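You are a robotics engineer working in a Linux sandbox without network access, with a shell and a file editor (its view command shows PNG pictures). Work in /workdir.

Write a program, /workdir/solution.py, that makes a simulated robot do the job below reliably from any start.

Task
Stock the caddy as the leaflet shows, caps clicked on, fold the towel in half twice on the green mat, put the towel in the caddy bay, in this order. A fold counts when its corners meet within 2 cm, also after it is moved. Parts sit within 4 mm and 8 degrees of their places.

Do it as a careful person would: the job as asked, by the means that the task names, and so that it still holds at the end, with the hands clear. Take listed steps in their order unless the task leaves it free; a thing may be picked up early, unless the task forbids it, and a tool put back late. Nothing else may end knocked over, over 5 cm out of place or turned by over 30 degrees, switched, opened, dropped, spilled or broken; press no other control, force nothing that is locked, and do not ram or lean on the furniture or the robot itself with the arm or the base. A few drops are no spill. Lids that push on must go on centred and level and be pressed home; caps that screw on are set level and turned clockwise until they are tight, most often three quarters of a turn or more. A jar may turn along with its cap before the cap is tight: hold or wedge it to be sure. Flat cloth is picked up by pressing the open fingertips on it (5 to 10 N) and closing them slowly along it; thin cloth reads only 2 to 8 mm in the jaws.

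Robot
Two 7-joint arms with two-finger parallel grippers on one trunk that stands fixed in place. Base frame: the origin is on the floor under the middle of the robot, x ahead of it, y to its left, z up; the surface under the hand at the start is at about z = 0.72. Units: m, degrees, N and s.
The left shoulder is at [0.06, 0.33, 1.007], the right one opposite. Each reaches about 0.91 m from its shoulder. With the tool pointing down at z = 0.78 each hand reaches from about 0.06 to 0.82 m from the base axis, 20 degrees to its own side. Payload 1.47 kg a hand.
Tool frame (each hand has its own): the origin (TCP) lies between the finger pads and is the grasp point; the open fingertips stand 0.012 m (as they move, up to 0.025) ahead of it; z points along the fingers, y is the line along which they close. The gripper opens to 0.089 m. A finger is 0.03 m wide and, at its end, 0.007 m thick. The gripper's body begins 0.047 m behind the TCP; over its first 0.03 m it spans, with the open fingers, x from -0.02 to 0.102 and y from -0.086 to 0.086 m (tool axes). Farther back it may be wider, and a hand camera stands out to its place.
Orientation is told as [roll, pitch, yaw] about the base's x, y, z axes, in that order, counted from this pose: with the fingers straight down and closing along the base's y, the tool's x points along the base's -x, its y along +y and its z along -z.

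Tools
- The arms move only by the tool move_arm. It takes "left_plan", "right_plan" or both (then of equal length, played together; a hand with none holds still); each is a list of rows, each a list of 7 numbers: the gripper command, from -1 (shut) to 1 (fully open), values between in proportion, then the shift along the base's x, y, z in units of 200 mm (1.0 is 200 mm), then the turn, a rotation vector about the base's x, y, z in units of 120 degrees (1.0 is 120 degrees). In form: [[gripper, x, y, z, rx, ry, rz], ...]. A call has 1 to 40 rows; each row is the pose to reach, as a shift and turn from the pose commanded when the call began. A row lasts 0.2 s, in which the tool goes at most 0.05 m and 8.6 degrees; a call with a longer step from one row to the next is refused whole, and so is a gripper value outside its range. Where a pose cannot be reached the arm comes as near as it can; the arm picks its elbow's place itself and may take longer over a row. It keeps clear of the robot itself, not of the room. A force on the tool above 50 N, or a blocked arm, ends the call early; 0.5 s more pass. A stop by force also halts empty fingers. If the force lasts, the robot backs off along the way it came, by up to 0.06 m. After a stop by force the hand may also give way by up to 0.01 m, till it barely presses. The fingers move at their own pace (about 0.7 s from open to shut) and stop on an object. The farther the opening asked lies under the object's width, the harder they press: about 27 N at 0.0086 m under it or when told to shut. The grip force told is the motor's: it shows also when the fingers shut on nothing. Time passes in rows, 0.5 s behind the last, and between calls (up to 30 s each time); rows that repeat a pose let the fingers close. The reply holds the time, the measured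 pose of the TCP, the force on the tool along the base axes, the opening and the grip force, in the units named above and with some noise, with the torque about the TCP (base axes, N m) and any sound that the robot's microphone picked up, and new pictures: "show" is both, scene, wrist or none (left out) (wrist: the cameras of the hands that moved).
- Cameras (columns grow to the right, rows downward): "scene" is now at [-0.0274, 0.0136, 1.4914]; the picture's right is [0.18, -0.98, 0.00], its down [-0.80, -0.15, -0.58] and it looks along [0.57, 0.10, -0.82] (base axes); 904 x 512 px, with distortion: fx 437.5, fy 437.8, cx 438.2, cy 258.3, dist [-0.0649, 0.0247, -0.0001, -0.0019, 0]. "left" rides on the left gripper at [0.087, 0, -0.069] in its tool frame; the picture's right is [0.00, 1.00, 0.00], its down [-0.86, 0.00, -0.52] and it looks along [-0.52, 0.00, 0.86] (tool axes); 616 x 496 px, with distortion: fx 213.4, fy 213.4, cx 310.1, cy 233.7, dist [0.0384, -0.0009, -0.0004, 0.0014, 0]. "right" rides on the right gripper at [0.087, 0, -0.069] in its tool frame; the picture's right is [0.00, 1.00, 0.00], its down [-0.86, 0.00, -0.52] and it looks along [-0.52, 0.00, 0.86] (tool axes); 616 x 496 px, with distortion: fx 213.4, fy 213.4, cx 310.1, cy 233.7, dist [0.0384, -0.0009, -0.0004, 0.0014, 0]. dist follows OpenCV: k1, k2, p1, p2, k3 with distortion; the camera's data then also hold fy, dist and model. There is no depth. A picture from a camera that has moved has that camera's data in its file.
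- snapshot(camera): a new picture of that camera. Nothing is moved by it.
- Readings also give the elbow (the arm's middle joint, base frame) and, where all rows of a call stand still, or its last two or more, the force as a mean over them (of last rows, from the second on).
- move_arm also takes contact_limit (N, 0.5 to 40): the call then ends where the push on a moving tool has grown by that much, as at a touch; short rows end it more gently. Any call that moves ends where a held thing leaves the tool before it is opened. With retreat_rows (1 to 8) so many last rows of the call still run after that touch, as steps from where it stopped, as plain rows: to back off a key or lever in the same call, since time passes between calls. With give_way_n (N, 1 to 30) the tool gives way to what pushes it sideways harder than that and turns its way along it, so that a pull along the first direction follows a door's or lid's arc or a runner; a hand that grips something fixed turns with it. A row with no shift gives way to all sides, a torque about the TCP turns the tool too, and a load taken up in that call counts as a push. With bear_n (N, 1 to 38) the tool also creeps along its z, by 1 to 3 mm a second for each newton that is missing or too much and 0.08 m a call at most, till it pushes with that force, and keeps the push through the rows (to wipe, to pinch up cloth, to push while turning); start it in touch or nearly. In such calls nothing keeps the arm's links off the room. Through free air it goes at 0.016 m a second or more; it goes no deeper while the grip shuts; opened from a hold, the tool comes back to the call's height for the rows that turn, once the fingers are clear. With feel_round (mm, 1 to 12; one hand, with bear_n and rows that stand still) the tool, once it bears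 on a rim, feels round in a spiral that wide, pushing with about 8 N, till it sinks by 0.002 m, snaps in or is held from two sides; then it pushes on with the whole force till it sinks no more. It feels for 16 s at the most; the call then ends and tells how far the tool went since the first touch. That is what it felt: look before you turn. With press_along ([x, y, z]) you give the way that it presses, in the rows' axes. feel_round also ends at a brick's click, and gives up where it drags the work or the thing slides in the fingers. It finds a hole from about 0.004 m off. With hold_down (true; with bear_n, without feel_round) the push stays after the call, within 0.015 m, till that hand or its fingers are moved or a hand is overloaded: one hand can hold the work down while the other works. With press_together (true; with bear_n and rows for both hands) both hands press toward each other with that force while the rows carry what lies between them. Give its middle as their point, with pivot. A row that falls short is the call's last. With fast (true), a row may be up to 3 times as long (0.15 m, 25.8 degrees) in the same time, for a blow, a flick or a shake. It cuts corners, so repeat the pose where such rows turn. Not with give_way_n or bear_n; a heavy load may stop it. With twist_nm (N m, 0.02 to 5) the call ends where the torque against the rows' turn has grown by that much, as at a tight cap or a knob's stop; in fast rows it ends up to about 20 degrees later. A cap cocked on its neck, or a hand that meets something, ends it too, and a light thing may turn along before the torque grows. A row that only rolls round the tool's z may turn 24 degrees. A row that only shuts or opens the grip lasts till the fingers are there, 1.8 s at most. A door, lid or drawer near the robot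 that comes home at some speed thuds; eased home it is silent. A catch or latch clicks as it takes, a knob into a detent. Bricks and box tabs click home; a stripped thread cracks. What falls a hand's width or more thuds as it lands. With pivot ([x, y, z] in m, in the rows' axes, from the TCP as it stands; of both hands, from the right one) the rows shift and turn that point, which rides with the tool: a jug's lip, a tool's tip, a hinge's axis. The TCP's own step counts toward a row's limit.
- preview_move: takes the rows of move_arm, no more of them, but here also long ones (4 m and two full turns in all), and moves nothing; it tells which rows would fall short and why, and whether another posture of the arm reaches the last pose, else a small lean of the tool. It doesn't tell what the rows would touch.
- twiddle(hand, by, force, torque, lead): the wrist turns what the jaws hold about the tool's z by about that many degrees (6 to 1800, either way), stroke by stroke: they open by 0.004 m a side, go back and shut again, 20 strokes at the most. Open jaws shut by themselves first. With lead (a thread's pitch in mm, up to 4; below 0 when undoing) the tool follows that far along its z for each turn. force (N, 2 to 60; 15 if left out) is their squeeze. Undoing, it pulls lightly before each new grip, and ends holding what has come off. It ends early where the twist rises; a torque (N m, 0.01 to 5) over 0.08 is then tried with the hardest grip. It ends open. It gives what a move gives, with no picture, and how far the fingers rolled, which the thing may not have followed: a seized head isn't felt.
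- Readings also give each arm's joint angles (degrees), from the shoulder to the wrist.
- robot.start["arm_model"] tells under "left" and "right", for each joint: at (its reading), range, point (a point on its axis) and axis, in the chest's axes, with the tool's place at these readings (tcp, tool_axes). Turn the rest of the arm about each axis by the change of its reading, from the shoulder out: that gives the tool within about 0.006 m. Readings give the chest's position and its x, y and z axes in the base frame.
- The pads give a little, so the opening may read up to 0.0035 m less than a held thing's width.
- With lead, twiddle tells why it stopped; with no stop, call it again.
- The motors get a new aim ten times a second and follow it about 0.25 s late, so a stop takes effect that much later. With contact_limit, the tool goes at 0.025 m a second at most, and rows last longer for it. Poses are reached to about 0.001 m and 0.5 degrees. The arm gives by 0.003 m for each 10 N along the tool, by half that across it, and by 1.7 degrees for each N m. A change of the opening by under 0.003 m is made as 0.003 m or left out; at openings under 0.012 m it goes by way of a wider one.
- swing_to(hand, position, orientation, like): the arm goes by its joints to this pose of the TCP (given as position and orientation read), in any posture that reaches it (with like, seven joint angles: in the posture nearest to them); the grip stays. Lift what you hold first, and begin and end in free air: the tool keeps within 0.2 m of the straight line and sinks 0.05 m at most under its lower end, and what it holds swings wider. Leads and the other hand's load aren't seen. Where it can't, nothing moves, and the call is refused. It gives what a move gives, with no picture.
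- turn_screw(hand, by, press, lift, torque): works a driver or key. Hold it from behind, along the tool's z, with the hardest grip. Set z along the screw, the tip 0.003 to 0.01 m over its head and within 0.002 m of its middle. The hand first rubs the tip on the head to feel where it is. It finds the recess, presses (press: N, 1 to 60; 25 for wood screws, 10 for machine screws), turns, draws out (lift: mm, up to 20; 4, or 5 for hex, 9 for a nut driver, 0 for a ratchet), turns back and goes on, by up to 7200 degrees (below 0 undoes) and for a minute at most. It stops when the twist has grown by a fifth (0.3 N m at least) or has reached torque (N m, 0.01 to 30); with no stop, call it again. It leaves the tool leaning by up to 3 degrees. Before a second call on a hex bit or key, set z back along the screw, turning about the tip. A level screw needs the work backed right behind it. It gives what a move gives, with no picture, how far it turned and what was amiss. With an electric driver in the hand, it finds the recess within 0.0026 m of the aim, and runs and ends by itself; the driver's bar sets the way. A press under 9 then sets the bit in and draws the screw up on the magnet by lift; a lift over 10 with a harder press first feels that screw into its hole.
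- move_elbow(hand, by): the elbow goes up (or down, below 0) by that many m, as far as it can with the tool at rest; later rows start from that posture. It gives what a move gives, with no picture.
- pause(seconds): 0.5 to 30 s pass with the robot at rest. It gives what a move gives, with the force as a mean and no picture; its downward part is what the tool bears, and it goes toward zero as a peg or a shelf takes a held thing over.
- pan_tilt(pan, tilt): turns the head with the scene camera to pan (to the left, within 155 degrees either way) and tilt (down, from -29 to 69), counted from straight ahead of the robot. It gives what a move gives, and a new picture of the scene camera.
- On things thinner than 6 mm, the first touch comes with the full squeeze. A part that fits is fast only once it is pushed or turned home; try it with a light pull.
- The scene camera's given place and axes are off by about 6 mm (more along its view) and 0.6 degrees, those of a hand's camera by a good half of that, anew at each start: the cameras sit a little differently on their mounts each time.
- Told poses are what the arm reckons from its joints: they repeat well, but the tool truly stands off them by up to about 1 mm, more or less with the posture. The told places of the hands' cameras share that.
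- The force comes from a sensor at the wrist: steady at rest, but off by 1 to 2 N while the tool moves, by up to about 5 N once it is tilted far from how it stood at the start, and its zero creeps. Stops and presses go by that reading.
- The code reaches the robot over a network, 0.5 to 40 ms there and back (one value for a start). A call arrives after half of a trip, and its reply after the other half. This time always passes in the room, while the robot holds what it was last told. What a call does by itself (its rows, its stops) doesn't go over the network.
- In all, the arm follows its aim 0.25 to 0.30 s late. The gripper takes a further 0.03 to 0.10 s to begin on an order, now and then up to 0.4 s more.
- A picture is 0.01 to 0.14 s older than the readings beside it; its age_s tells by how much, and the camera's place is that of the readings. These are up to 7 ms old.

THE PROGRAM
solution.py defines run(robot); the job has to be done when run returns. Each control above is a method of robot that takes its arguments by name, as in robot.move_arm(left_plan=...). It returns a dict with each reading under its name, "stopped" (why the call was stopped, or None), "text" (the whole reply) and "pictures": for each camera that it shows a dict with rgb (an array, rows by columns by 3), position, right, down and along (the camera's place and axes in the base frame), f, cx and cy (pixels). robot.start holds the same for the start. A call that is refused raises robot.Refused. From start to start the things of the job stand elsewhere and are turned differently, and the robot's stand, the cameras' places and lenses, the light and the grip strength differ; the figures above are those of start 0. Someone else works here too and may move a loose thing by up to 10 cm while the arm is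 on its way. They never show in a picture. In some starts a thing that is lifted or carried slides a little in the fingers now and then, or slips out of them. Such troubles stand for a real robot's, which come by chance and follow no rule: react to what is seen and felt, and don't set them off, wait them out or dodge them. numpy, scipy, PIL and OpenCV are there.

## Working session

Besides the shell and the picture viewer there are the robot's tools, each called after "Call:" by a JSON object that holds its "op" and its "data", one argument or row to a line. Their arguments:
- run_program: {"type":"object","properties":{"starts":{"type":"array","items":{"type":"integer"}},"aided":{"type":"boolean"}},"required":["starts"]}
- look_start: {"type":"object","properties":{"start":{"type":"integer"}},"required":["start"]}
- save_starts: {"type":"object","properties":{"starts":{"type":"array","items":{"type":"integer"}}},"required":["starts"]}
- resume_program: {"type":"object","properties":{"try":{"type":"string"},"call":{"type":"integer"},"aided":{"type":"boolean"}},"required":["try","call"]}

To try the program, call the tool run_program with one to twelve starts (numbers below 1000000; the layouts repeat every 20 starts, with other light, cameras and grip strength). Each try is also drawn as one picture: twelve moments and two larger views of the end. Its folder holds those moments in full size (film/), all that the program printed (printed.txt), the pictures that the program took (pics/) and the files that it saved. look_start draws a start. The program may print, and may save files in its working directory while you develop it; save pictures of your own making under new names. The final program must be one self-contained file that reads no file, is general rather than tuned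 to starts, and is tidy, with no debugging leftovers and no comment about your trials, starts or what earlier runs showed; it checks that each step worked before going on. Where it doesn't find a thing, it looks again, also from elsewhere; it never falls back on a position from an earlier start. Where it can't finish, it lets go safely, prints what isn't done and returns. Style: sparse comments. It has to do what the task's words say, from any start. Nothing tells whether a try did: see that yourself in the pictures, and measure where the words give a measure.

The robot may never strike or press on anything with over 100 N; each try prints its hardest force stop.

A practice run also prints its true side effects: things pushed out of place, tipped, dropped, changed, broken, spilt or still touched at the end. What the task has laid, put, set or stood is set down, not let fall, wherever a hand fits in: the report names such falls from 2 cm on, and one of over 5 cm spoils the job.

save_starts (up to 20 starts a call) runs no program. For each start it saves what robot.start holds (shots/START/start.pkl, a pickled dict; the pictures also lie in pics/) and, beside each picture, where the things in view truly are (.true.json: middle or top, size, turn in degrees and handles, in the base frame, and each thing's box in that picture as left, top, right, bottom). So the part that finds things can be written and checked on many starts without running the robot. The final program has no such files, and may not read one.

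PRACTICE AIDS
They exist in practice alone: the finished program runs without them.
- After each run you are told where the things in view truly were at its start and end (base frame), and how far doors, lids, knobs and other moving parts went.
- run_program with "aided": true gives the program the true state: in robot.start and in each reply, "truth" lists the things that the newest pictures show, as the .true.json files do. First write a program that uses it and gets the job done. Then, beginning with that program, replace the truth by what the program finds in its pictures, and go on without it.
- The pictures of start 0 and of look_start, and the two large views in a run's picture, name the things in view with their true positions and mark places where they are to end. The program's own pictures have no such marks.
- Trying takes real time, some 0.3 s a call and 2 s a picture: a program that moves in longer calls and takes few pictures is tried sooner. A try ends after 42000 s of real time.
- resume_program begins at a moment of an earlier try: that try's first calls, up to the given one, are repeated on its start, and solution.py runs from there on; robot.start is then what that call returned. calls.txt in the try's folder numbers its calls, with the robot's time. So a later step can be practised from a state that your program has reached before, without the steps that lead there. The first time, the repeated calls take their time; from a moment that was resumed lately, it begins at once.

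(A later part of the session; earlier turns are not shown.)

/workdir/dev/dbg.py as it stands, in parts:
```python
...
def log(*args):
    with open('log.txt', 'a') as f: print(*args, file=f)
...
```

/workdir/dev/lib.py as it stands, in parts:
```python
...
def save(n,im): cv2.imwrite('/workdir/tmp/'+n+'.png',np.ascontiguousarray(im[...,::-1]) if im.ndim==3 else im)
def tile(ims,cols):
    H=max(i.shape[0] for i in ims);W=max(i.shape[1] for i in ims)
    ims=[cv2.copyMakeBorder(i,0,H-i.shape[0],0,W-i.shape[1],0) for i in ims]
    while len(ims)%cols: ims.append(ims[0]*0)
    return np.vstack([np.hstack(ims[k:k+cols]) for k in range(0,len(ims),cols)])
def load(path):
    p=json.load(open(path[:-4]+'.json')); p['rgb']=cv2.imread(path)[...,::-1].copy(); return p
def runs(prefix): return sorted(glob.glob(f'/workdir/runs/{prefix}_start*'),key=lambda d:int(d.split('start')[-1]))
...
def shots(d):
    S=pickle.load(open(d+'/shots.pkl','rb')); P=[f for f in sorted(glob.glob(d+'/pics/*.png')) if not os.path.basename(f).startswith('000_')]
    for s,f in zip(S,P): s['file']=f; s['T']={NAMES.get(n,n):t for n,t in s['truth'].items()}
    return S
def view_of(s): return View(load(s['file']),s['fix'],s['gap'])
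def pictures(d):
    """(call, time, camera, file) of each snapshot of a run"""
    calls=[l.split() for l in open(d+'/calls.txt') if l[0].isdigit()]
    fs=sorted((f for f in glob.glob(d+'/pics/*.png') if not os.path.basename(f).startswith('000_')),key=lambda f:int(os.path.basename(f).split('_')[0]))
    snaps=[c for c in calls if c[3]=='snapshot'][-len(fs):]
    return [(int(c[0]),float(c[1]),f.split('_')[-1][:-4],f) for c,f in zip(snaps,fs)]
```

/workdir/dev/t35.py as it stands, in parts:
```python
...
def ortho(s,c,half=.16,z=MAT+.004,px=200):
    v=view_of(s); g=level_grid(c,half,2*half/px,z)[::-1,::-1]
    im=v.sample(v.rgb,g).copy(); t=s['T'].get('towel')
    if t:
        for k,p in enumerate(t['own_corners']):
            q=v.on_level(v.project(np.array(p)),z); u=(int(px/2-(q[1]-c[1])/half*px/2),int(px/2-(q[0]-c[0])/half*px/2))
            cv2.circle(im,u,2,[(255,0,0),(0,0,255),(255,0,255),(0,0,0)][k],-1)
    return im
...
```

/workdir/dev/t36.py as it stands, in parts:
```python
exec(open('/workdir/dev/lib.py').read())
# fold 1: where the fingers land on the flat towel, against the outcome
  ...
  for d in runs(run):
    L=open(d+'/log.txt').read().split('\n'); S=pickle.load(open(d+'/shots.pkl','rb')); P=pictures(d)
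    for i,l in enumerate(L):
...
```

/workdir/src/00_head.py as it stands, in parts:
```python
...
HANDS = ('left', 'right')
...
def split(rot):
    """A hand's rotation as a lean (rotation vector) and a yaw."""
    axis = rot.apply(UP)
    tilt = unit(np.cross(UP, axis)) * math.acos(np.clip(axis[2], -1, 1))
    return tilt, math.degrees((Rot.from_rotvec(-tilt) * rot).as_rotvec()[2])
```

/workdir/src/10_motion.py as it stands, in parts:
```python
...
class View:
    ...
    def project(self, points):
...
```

View /workdir/tmp/a.png

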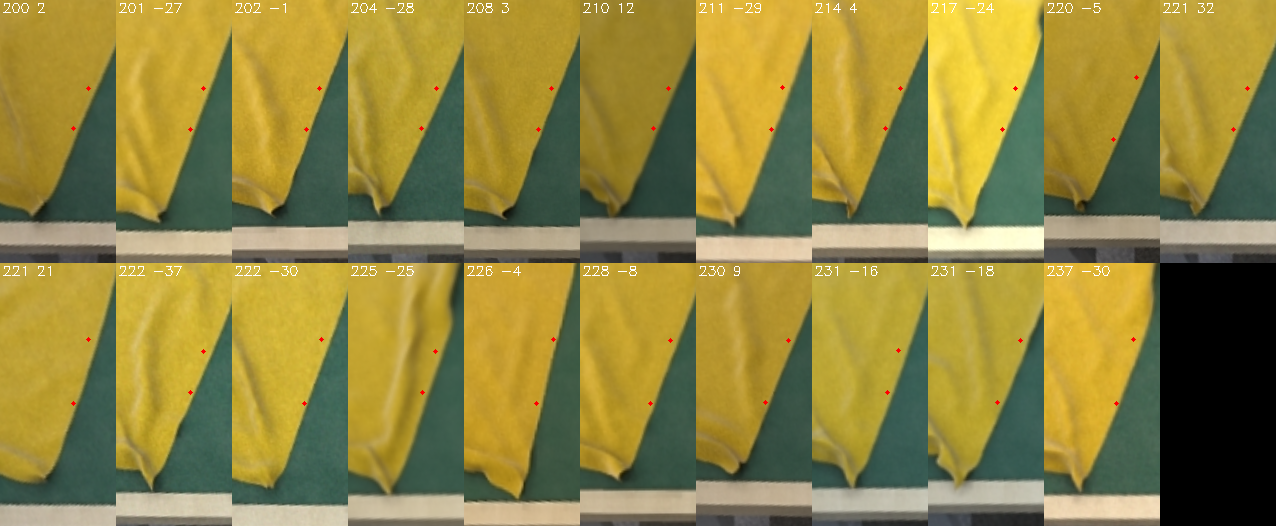

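```bash
cd /workdir/dev; cat > t36b.py <<'E'
exec(open('/workdir/dev/lib.py').read())
ims=[]
for d in runs('036'):
    L=open(d+'/log.txt').read().split('\n'); S=pickle.load(open(d+'/shots.pkl','rb')); P=pictures(d)
    for l in L:
        if l.startswith('STEP') and 'folds 1' in l:
            t1=float(l.split()[1])
            for cam in HANDS:
                c=[s for s in S if s['camera']==cam and t1<s['t']<t1+22]
                if not c or 'towel' not in c[0]['truth']: continue
                s=c[0]; s['file']=min((p for p in P if p[2]==cam),key=lambda p:abs(p[1]-s['t']))[3]; v=view_of(s)
                C=np.array(s['truth']['towel']['own_corners']); k=np.argsort(np.linalg.norm(C-s['pose'][cam][0],axis=1))[:2]
                uv=v.project(C[k]); m=np.clip(uv.mean(0).astype(int),65,[550,430]); im=v.rgb[m[1]-65:m[1]+65,m[0]-65:m[0]+65]
                im=cv2.resize(im,None,fx=1.5,fy=1.5,interpolation=cv2.INTER_CUBIC)
                for q in uv: cv2.circle(im,tuple(((q-m+65)*1.5).astype(int).tolist()),2,(255,0,0),-1)
                cv2.putText(im,f'{d[-3:]}{cam[0]} {1000*np.linalg.norm(C[k[0]]-C[k[1]]):.0f}',(2,12),0,.45,(255,255,255),1); ims.append(im)
save('a',tile(ims,8))
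E
python t36b.py
```

```text
(no output)
```

View /workdir/tmp/a.png

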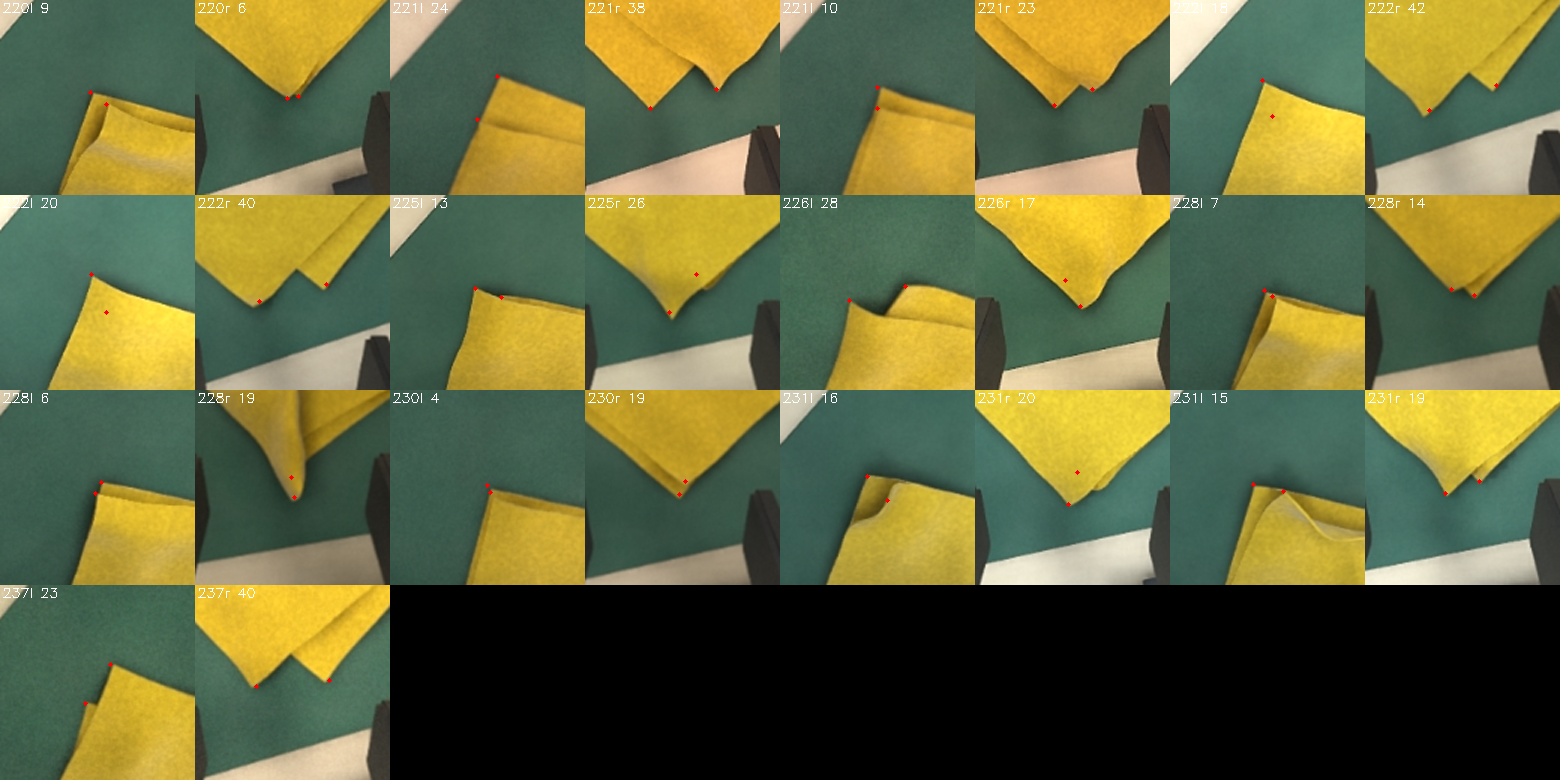

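```bash
cd /workdir
cp src/60_towel.py old/60_towel_v6.py; cp old/60_towel_v4.py src/60_towel.py; diff old/60_towel_v4.py old/60_towel_v5.py | grep -E '^[<>]' | head -70 | cut -c1-170 | grep -vE 'def (fold|carry|comb|pat|hem)' | head -48; for s in 202 211 214 204 208; do python - <<E
import pickle
S=pickle.load(open('/workdir/runs/035_start$s/states.pkl','rb'))
st=[x for x in S if x['folds']==1][0]
calls=[l.split() for l in open('/workdir/runs/035_start$s/calls.txt') if l[0].isdigit()]
print($s, st['t'], [c[0] for c in calls if abs(float(c[1])-st['t'])<.05])
E
done
```

```text
< HEM = 0.045
< IN_LINE = ((0, 0), (0, 45))
< APART = ((0, -15), (0, 20))
< IN_BAY = ((0, -25), (0, 0))
> # The same for holding the corners of a folded towel that lies to the left or right of that line, and in the bay.
> TO_LEFT = ((-45, 0), (45, PITCH))
> TO_RIGHT = ((45, 0), (-45, PITCH))
> IN_BAY = ((45, 0), (-45, 0))
<     def pinch(self, stances, gap, anchor=np.zeros(2)):
<         """Pinch up the cloth under the stances; with an anchor direction, the finger on that side stands still."""
>     def pinch(self, stances, gap):
>         """Pinch up the cloth under the stances; True if every hand got some."""
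<         arms.play({hand: [(arms.aim[hand][0] + at(anchor * (gap - rest) / 2, 0), arms.aim[hand][1], rest)
<                           for rest in np.linspace(gap, 0.015, 10)[1:]] for hand in stances}, **press)
>         arms.play({hand: [(*arms.aim[hand], rest) for rest in np.linspace(gap, 0.015, 10)[1:]] for hand in stances}, **press)
<         hands.go({hand: [(hands.tip(hand) + at(-back * toward(hands.bearing[hand][0]), up),)
>         hands.go({hand: [(hands.tip(hand) + at(-back * toward(hands.bearing[hand][0]) * (hands.bearing[hand][1] > 0 or not self.folds), up),)
>         """The stance at a tip of the towel; a skew of 180 has the hand upright, with its camera outside the cloth."""
>         if skew == 180:
>             return over(point + (inset - 0.007) * toward(inward), height, outward + wrap(inward + skew - outward), 0)
<     def scoop(self, hand, tip, skew=0):
<         """Pinch a tip of the towel, (point, direction of the cloth), after a close look."""
>     def scoop(self, hand, tip, skew=0, square=False):
>         """Pinch a tip of the towel, (point, direction of the cloth), after a close look; square keeps that direction."""
<             point, *bearing = self.stance_at(hand, tip, 0)
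>             point, *bearing = self.stance_at(hand, tip, 0, 0, skew)
<         self.go({hand: [self.stance_at(hand, tip, 0.12, 0, skew)]}, gap=0.06)
>         gap = 0.07 if skew == 180 else 0.06
>         self.go({hand: [self.stance_at(hand, tip, 0.12, 0, skew)]}, gap=gap)
<             self.go({hand: [self.stance_at(hand, tip, 0.05, 0, skew)]}, gap=0.06)
<             seen = towel_in(self.arms.look(hand), tip[0], 0.045, 0.001).tip(tip[1] + skew)
>             self.go({hand: [self.stance_at(hand, tip, 0.05, 0, skew)]}, gap=gap)
>             seen = towel_in(self.arms.look(hand), tip[0], 0.045, 0.001).tip(tip[1] + skew * (not square))
>             seen = (seen[0], tip[1]) if square else seen
<             if self.pinch({hand: self.stance_at(hand, seen, 0.004, inset, skew)}, 0.06):
>             if self.pinch({hand: self.stance_at(hand, seen, 0.004, inset, skew)}, gap):
<             if turn and np.linalg.norm(tip[0] - self.hands.tip('left')[:2]) > 0.41:
>             if turn and np.linalg.norm(tip[0] - self.hands.tip('left')[:2]) > 0.38:
<         left, right = (corner + unit(near - corner) * LONG / 2 for corner, near in zip(quad.front, quad.back))
>         left, right = (corner + unit(near - corner) * (LONG / 2 + 0.002) for corner, near in zip(quad.front, quad.back))
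>         gap = GAP()
<         self.both([pair(middle, 0.04, line, span, FACING)], gap=0.05)
>         self.both([pair(middle, 0.04, line, span, FACING)], gap=gap)
<         if not self.pinch(pair(middle, 0.004, line, span, FACING), 0.05):
>         if not self.pinch(pair(middle, 0.004, line, span, FACING), gap):
<         way = toward(CREASE + 90)
<         start = self.mat.world([-0.06, -0.005]) - 0.11 * way
>         way = toward(CREASE - 90)
202 502.1 ['274']
211 606.6 ['329', '330']
214 504.5 ['278', '279']
204 480.3 ['264', '265']
208 479.0 ['267', '268']
```

```bash
cd /workdir && wc -l src/*.py dev/*.py && ls runs | tail -30
```

```text
    67 src/00_head.py
   185 src/10_motion.py
   140 src/20_caddy.py
   297 src/30_parts.py
    95 src/35_grips.py
   164 src/40_mat.py
    71 src/50_cloth.py
   352 src/60_towel.py
   393 src/70_stock.py
   102 dev/base.py
    25 dev/cl.py
    24 dev/clr.py
    29 dev/common.py
   111 dev/dbg.py
    21 dev/dry.py
    16 dev/e1.py
     9 dev/e10.py
    25 dev/e11.py
    43 dev/e12.py
    37 dev/e13.py
    17 dev/e14.py
    26 dev/e15.py
    26 dev/e16.py
    22 dev/e17.py
     5 dev/e18.py
    66 dev/e19.py
    32 dev/e2.py
    61 dev/e20.py
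    56 dev/e21.py
    79 dev/e22.py
    85 dev/e23.py
    15 dev/e3.py
    31 dev/e30.py
    15 dev/e31.py
    71 dev/e32.py
    51 dev/e35.py
    65 dev/e36.py
    21 dev/e4.py
    40 dev/e5.py
    51 dev/e6.py
    45 dev/e7.py
    33 dev/e8.py
     8 dev/e9.py
    16 dev/first.py
   107 dev/harness.py
    46 dev/hem.py
    29 dev/kin.py
    15 dev/layouts.py
    23 dev/lib.py
    30 dev/mock.py
    19 dev/mock2.py
    10 dev/ortho.py
    18 dev/sheet.py
    16 dev/steps.py
    11 dev/t2.py
    22 dev/t3.py
    27 dev/t35.py
    10 dev/t35b.py
    21 dev/t35c.py
    18 dev/t35d.py
    33 dev/t36.py
    17 dev/t36b.py
    19 dev/t_apex.py
    34 dev/t_bay.py
    17 dev/t_caddy.py
    12 dev/t_caps.py
    22 dev/t_held.py
    18 dev/t_inv.py
    12 dev/t_inv2.py
    27 dev/t_low.py
    20 dev/t_parts.py
    33 dev/t_plan.py
     8 dev/t_quad.py
    18 dev/t_room.py
    24 dev/t_seam.py
    28 dev/t_seam2.py
    13 dev/tsheet.py
    10 dev/util.py
  3930 total
034_start161
034_start163
034_start166
034_start169
034_start170
034_start174
035_start200
035_start201
035_start202
035_start204
035_start205
035_start206
035_start208
035_start210
035_start211
035_start214
035_start215
035_start217
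036_start220
036_start221
036_start222
036_start223
036_start225
036_start226
036_start228
036_start229
036_start230
036_start231
036_start234
036_start237
```

```bash
cd /workdir && cat src/00_head.py src/10_motion.py
```

```text
"""Stock the cleaning caddy, fold the towel twice on the mat and lay it in the caddy's bay."""
import functools
import itertools
import math

import cv2
import numpy as np
from scipy import ndimage, optimize, stats
from scipy.spatial.transform import Rotation as Rot

TABLE = 0.72
MAT = TABLE + 0.002
HANDS = ('left', 'right')
SIDES = {'left': 1, 'right': -1}
FULL = 0.089
TOOL_AT_REST = np.diag([-1.0, 1.0, -1.0])
UP = np.array([0.0, 0.0, 1.0])


class Failed(Exception):
    """The job can't be finished."""


class Missed(Exception):
    """A step went wrong, but can be tried again after a fresh look."""


def unit(v):
    return np.asarray(v, float) / max(np.linalg.norm(v), 1e-12)


def at(xy, z):
    return np.array([xy[0], xy[1], z], float)


def heading(v):
    return math.degrees(math.atan2(v[1], v[0]))


def toward(angle):
    return np.array([math.cos(math.radians(angle)), math.sin(math.radians(angle))])


def wrap(angle):
    return (angle + 180) % 360 - 180


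def turn2(angle):
    c, s = toward(angle)
    return np.array([[c, -s], [s, c]])


def attitude(yaw, pitch=0.0):
    return Rot.from_euler('xyz', [0, pitch, yaw], degrees=True)


def lean(tilt, direction):
    """Rotation that swings the fingers by tilt degrees toward a compass direction."""
    return Rot.from_rotvec(at(toward(direction - 90), 0) * math.radians(tilt))


def split(rot):
    """A hand's rotation as a lean (rotation vector) and a yaw."""
    axis = rot.apply(UP)
    tilt = unit(np.cross(UP, axis)) * math.acos(np.clip(axis[2], -1, 1))
    return tilt, math.degrees((Rot.from_rotvec(-tilt) * rot).as_rotvec()[2])


# ---------------------------------------------------------------- cameras and arms

class View:
    """A picture with its camera; fix is the mounting error (shift, rotation vector), gap the hand's opening."""

    def __init__(self, picture, fix=np.zeros(6), gap=None):
        self.picture, self.fix, self.gap = picture, fix, gap
        self.rgb = picture['rgb']
        axes = np.array([picture['right'], picture['down'], picture['along']], float)
        self.pos = np.array(picture['position'], float) + fix[:3] @ axes
        self.axes = Rot.from_rotvec(fix[3:]).as_matrix() @ axes
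        self.f = np.array([picture['f'], picture.get('fy', picture['f'])], float)
        self.centre = np.array([picture['cx'], picture['cy']], float)
        self.dist = np.array(picture.get('dist', np.zeros(5)), float)

    def with_fix(self, fix):
        return View(self.picture, fix, self.gap)

    def project(self, points):
        q = (np.asarray(points, float) - self.pos) @ self.axes.T
        depth = np.maximum(q[..., 2], 1e-6)
        x, y = np.clip(q[..., 0] / depth, -2.2, 2.2), np.clip(q[..., 1] / depth, -2.2, 2.2)
        k1, k2, p1, p2, k3 = self.dist
        r2 = x * x + y * y
        gain = 1 + r2 * (k1 + r2 * (k2 + r2 * k3))
        return np.stack([x * gain + 2 * p1 * x * y + p2 * (r2 + 2 * x * x),
                         y * gain + 2 * p2 * x * y + p1 * (r2 + 2 * y * y)], -1) * self.f + self.centre

    def rays(self, pixels):
        pixels = np.asarray(pixels, float)
        lens = np.array([[self.f[0], 0, self.centre[0]], [0, self.f[1], self.centre[1]], [0, 0, 1]])
        flat = cv2.undistortPointsIter(pixels.reshape(-1, 1, 2), lens, self.dist, None, None, (3, 20, 1e-9))
        rays = np.c_[flat.reshape(-1, 2), np.ones(len(flat))] @ self.axes
        return (rays / np.linalg.norm(rays, axis=1)[:, None]).reshape(pixels.shape[:-1] + (3,))

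    def on_level(self, pixels, z):
        rays = self.rays(pixels)
        return self.pos + rays * ((z - self.pos[2]) / rays[..., 2])[..., None]

    def sample(self, image, points, outside=0):
        uv = self.project(points).astype(np.float32)
        grid = uv.reshape(-1, uv.shape[-2], 2)
        values = cv2.remap(image, grid, None, cv2.INTER_LINEAR, borderValue=(outside,) * 4)
        return values.reshape(uv.shape[:-1] + image.shape[2:])


class Chain:
    """Kinematics of one arm."""

    def __init__(self, model, chest):
        self.at = np.radians(model['at'])
        self.low, self.high = np.radians(model['range']).T
        self.points = np.array(model['point']) + chest
        self.axes = np.array([unit(a) for a in model['axis']])
        self.skews = np.array([np.cross(np.eye(3), a) for a in self.axes])
        self.tcp = np.array(model['tcp']) + chest
        self.tool = Rot.from_matrix(np.array(model['tool_axes']).T).as_matrix()
        self.shoulder = self.points[0]
        self.side = np.sign(self.shoulder[1])

    def forward(self, joints):
        rot, shift, points, axes = np.eye(3), np.zeros(3), [], []
        for axis, skew, point, angle in zip(self.axes, self.skews, self.points, joints - self.at):
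            points.append(rot @ point + shift)
            axes.append(rot @ axis)
            step = np.eye(3) + math.sin(angle) * skew + (1 - math.cos(angle)) * skew @ skew
            shift = shift + rot @ (point - step @ point)
            rot = rot @ step
        return rot @ self.tcp + shift, rot @ self.tool, np.array(points), np.array(axes)

    def wrist(self, pos, rot):
        return pos + rot.apply([0, 0, 0.245])

    def twist(self, pos, rot):
        """Rough angle of the last joint with the elbow up."""
        return wrap(180 + self.side * (split(rot)[1] - heading(self.wrist(pos, rot) - self.shoulder)))

    def posture(self, pos, rot, elbow=0.0, bent=30.0):
        """Joint angles for a pose with joint 3 held at elbow degrees, or None."""
        first = -self.side * heading(self.wrist(pos, rot) - self.shoulder)
        joints = np.radians([first - 0.8 * elbow, 30, elbow, 85, 0, 60, self.twist(pos, rot)])
        aim, free = rot.as_matrix() @ TOOL_AT_REST, [0, 1, 3, 4, 5, 6]
        for _ in range(30):
            tcp, tool, points, axes = self.forward(joints)
            error = np.r_[pos - tcp, 0.3 * cv2.Rodrigues(aim @ tool.T)[0].ravel()]
            if np.linalg.norm(error) < 3e-4:
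                joints = np.degrees(joints)
                joints[6] = wrap(joints[6])
                inside = np.all((joints > np.degrees(self.low) + 6) & (joints < np.degrees(self.high) - 6))
                return joints if inside and joints[3] > bent else None
            jacobian = np.c_[np.cross(axes, tcp - points), 0.3 * axes].T[:, free]
            step = jacobian.T @ np.linalg.solve(jacobian @ jacobian.T + 1e-4 * np.eye(6), error)
            joints[free] += step * min(1, 0.5 / np.abs(step).max())
        return None


class Arms:
    """Absolute moves on top of the robot's relative rows."""

    def __init__(self, robot):
        self.robot = robot
        self.reply = robot.start
        chest = np.array(self.reply['chest position'])
        self.chain = {h: Chain(robot.start['arm_model'][h], chest) for h in HANDS}
        self.gap = {h: FULL for h in HANDS}
        self.aim = {h: self.pose(h) for h in HANDS}
        self.fix = {name: np.zeros(6) for name in (*HANDS, 'scene')}
        self.short = False
        self.snaps = 0

    def pose(self, hand):
        return (np.array(self.reply[hand + '_position'], float),
                Rot.from_euler('xyz', self.reply[hand + '_orientation'], degrees=True))

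    def force(self, hand):
        return np.array(self.reply[hand + '_force'], float)

    def opening(self, hand):
        return self.reply[hand + '_opening']

    def look(self, camera):
        picture = self.robot.snapshot(camera=camera)['pictures'][camera]
        return View(picture, self.fix[camera], self.opening(camera) if camera in HANDS else None)

    def line(self, hand, pos=None, rot=None, gap=None, step=0.045, count=None, start=None):
        """Rows (position, rotation, gap) along a straight line, turning the way the wrist can."""
        pos0, rot0 = start[:2] if start else self.aim[hand]
        pos = pos0 if pos is None else np.array(pos, float)
        rot = rot0 if rot is None else rot
        gap = (start[2] if start else self.gap[hand]) if gap is None else gap
        (tilt0, yaw0), (tilt, yaw) = split(rot0), split(rot)
        chain = self.chain[hand]
        wanted = chain.side * (chain.twist(pos, rot) - chain.twist(pos0, rot0))
        turn = wrap(yaw - yaw0)
        if abs(turn) > 5:
            turn = wanted + wrap(turn - wanted)
        angle = math.hypot(turn, math.degrees(np.linalg.norm(tilt - tilt0)))
        count = max(count or 1, math.ceil(np.linalg.norm(pos - pos0) / step), math.ceil(angle / 7.5))
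        return [(pos0 + (pos - pos0) * t, Rot.from_rotvec(tilt0 + (tilt - tilt0) * t) * attitude(yaw0 + turn * t), gap)
                for t in np.arange(1, count + 1) / count]

    def play(self, ways, **options):
        """Run the rows of one or both hands; True if all of them ran."""
        count = max(len(way) for way in ways.values())
        ways = {h: list(way) + [way[-1]] * (count - len(way)) for h, way in ways.items()}
        first = 0
        while first < count:
            plans = {h: [[min(1.0, 2 * gap / FULL - 1), *((pos - self.aim[h][0]) / 0.2),
                          *(np.degrees((rot * self.aim[h][1].inv()).as_rotvec()) / 120)]
                         for pos, rot, gap in way[first:first + 40]] for h, way in ways.items()}
            size = min(next((i for i, row in enumerate(plan) if np.linalg.norm(row[4:]) > 1.4), len(plan))
                       for plan in plans.values())
            self.reply = self.robot.move_arm(
                **{h + '_plan': np.array(plan[:size]).tolist() for h, plan in plans.items()}, **options)
            first += size
            self.short = 'out of reach' in self.reply['text']
            self.snaps += 'snap' in self.reply['text'] or 'click' in self.reply['text']
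            astray = self.short or bool(self.reply['stopped'])
            for h, way in ways.items():
                pos, rot, self.gap[h] = way[first - 1]
                drifted = np.linalg.norm(self.force(h)) < 2 and np.linalg.norm(self.pose(h)[0] - pos) > 0.002
                self.aim[h] = self.pose(h) if astray or drifted or 'bear_n' in options else (pos, rot)
            if astray:
                return False
        return True

    def move(self, hand, pos=None, rot=None, gap=None, step=0.045, count=None, **options):
        return self.play({hand: self.line(hand, pos, rot, gap, step, count)}, **options)

    def swing(self, hand, pos, rot):
        """Go by the joints to a pose in free air, in a known posture."""
        postures = (self.chain[hand].posture(pos, rot, elbow) for elbow in (0, -20, 20))
        joints = next((joints for joints in postures if joints is not None), None)
        if joints is None:
            return False
        try:
            self.reply = self.robot.swing_to(hand=hand, position=[float(v) for v in pos], like=joints.tolist(),
                                             orientation=rot.as_euler('xyz', degrees=True).tolist())
        except self.robot.Refused:
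            return False
        arrived = np.linalg.norm(self.pose(hand)[0] - pos) < 0.004 and not self.reply['stopped']
        self.aim[hand] = (np.array(pos, float), rot) if arrived else self.pose(hand)
        return arrived
```

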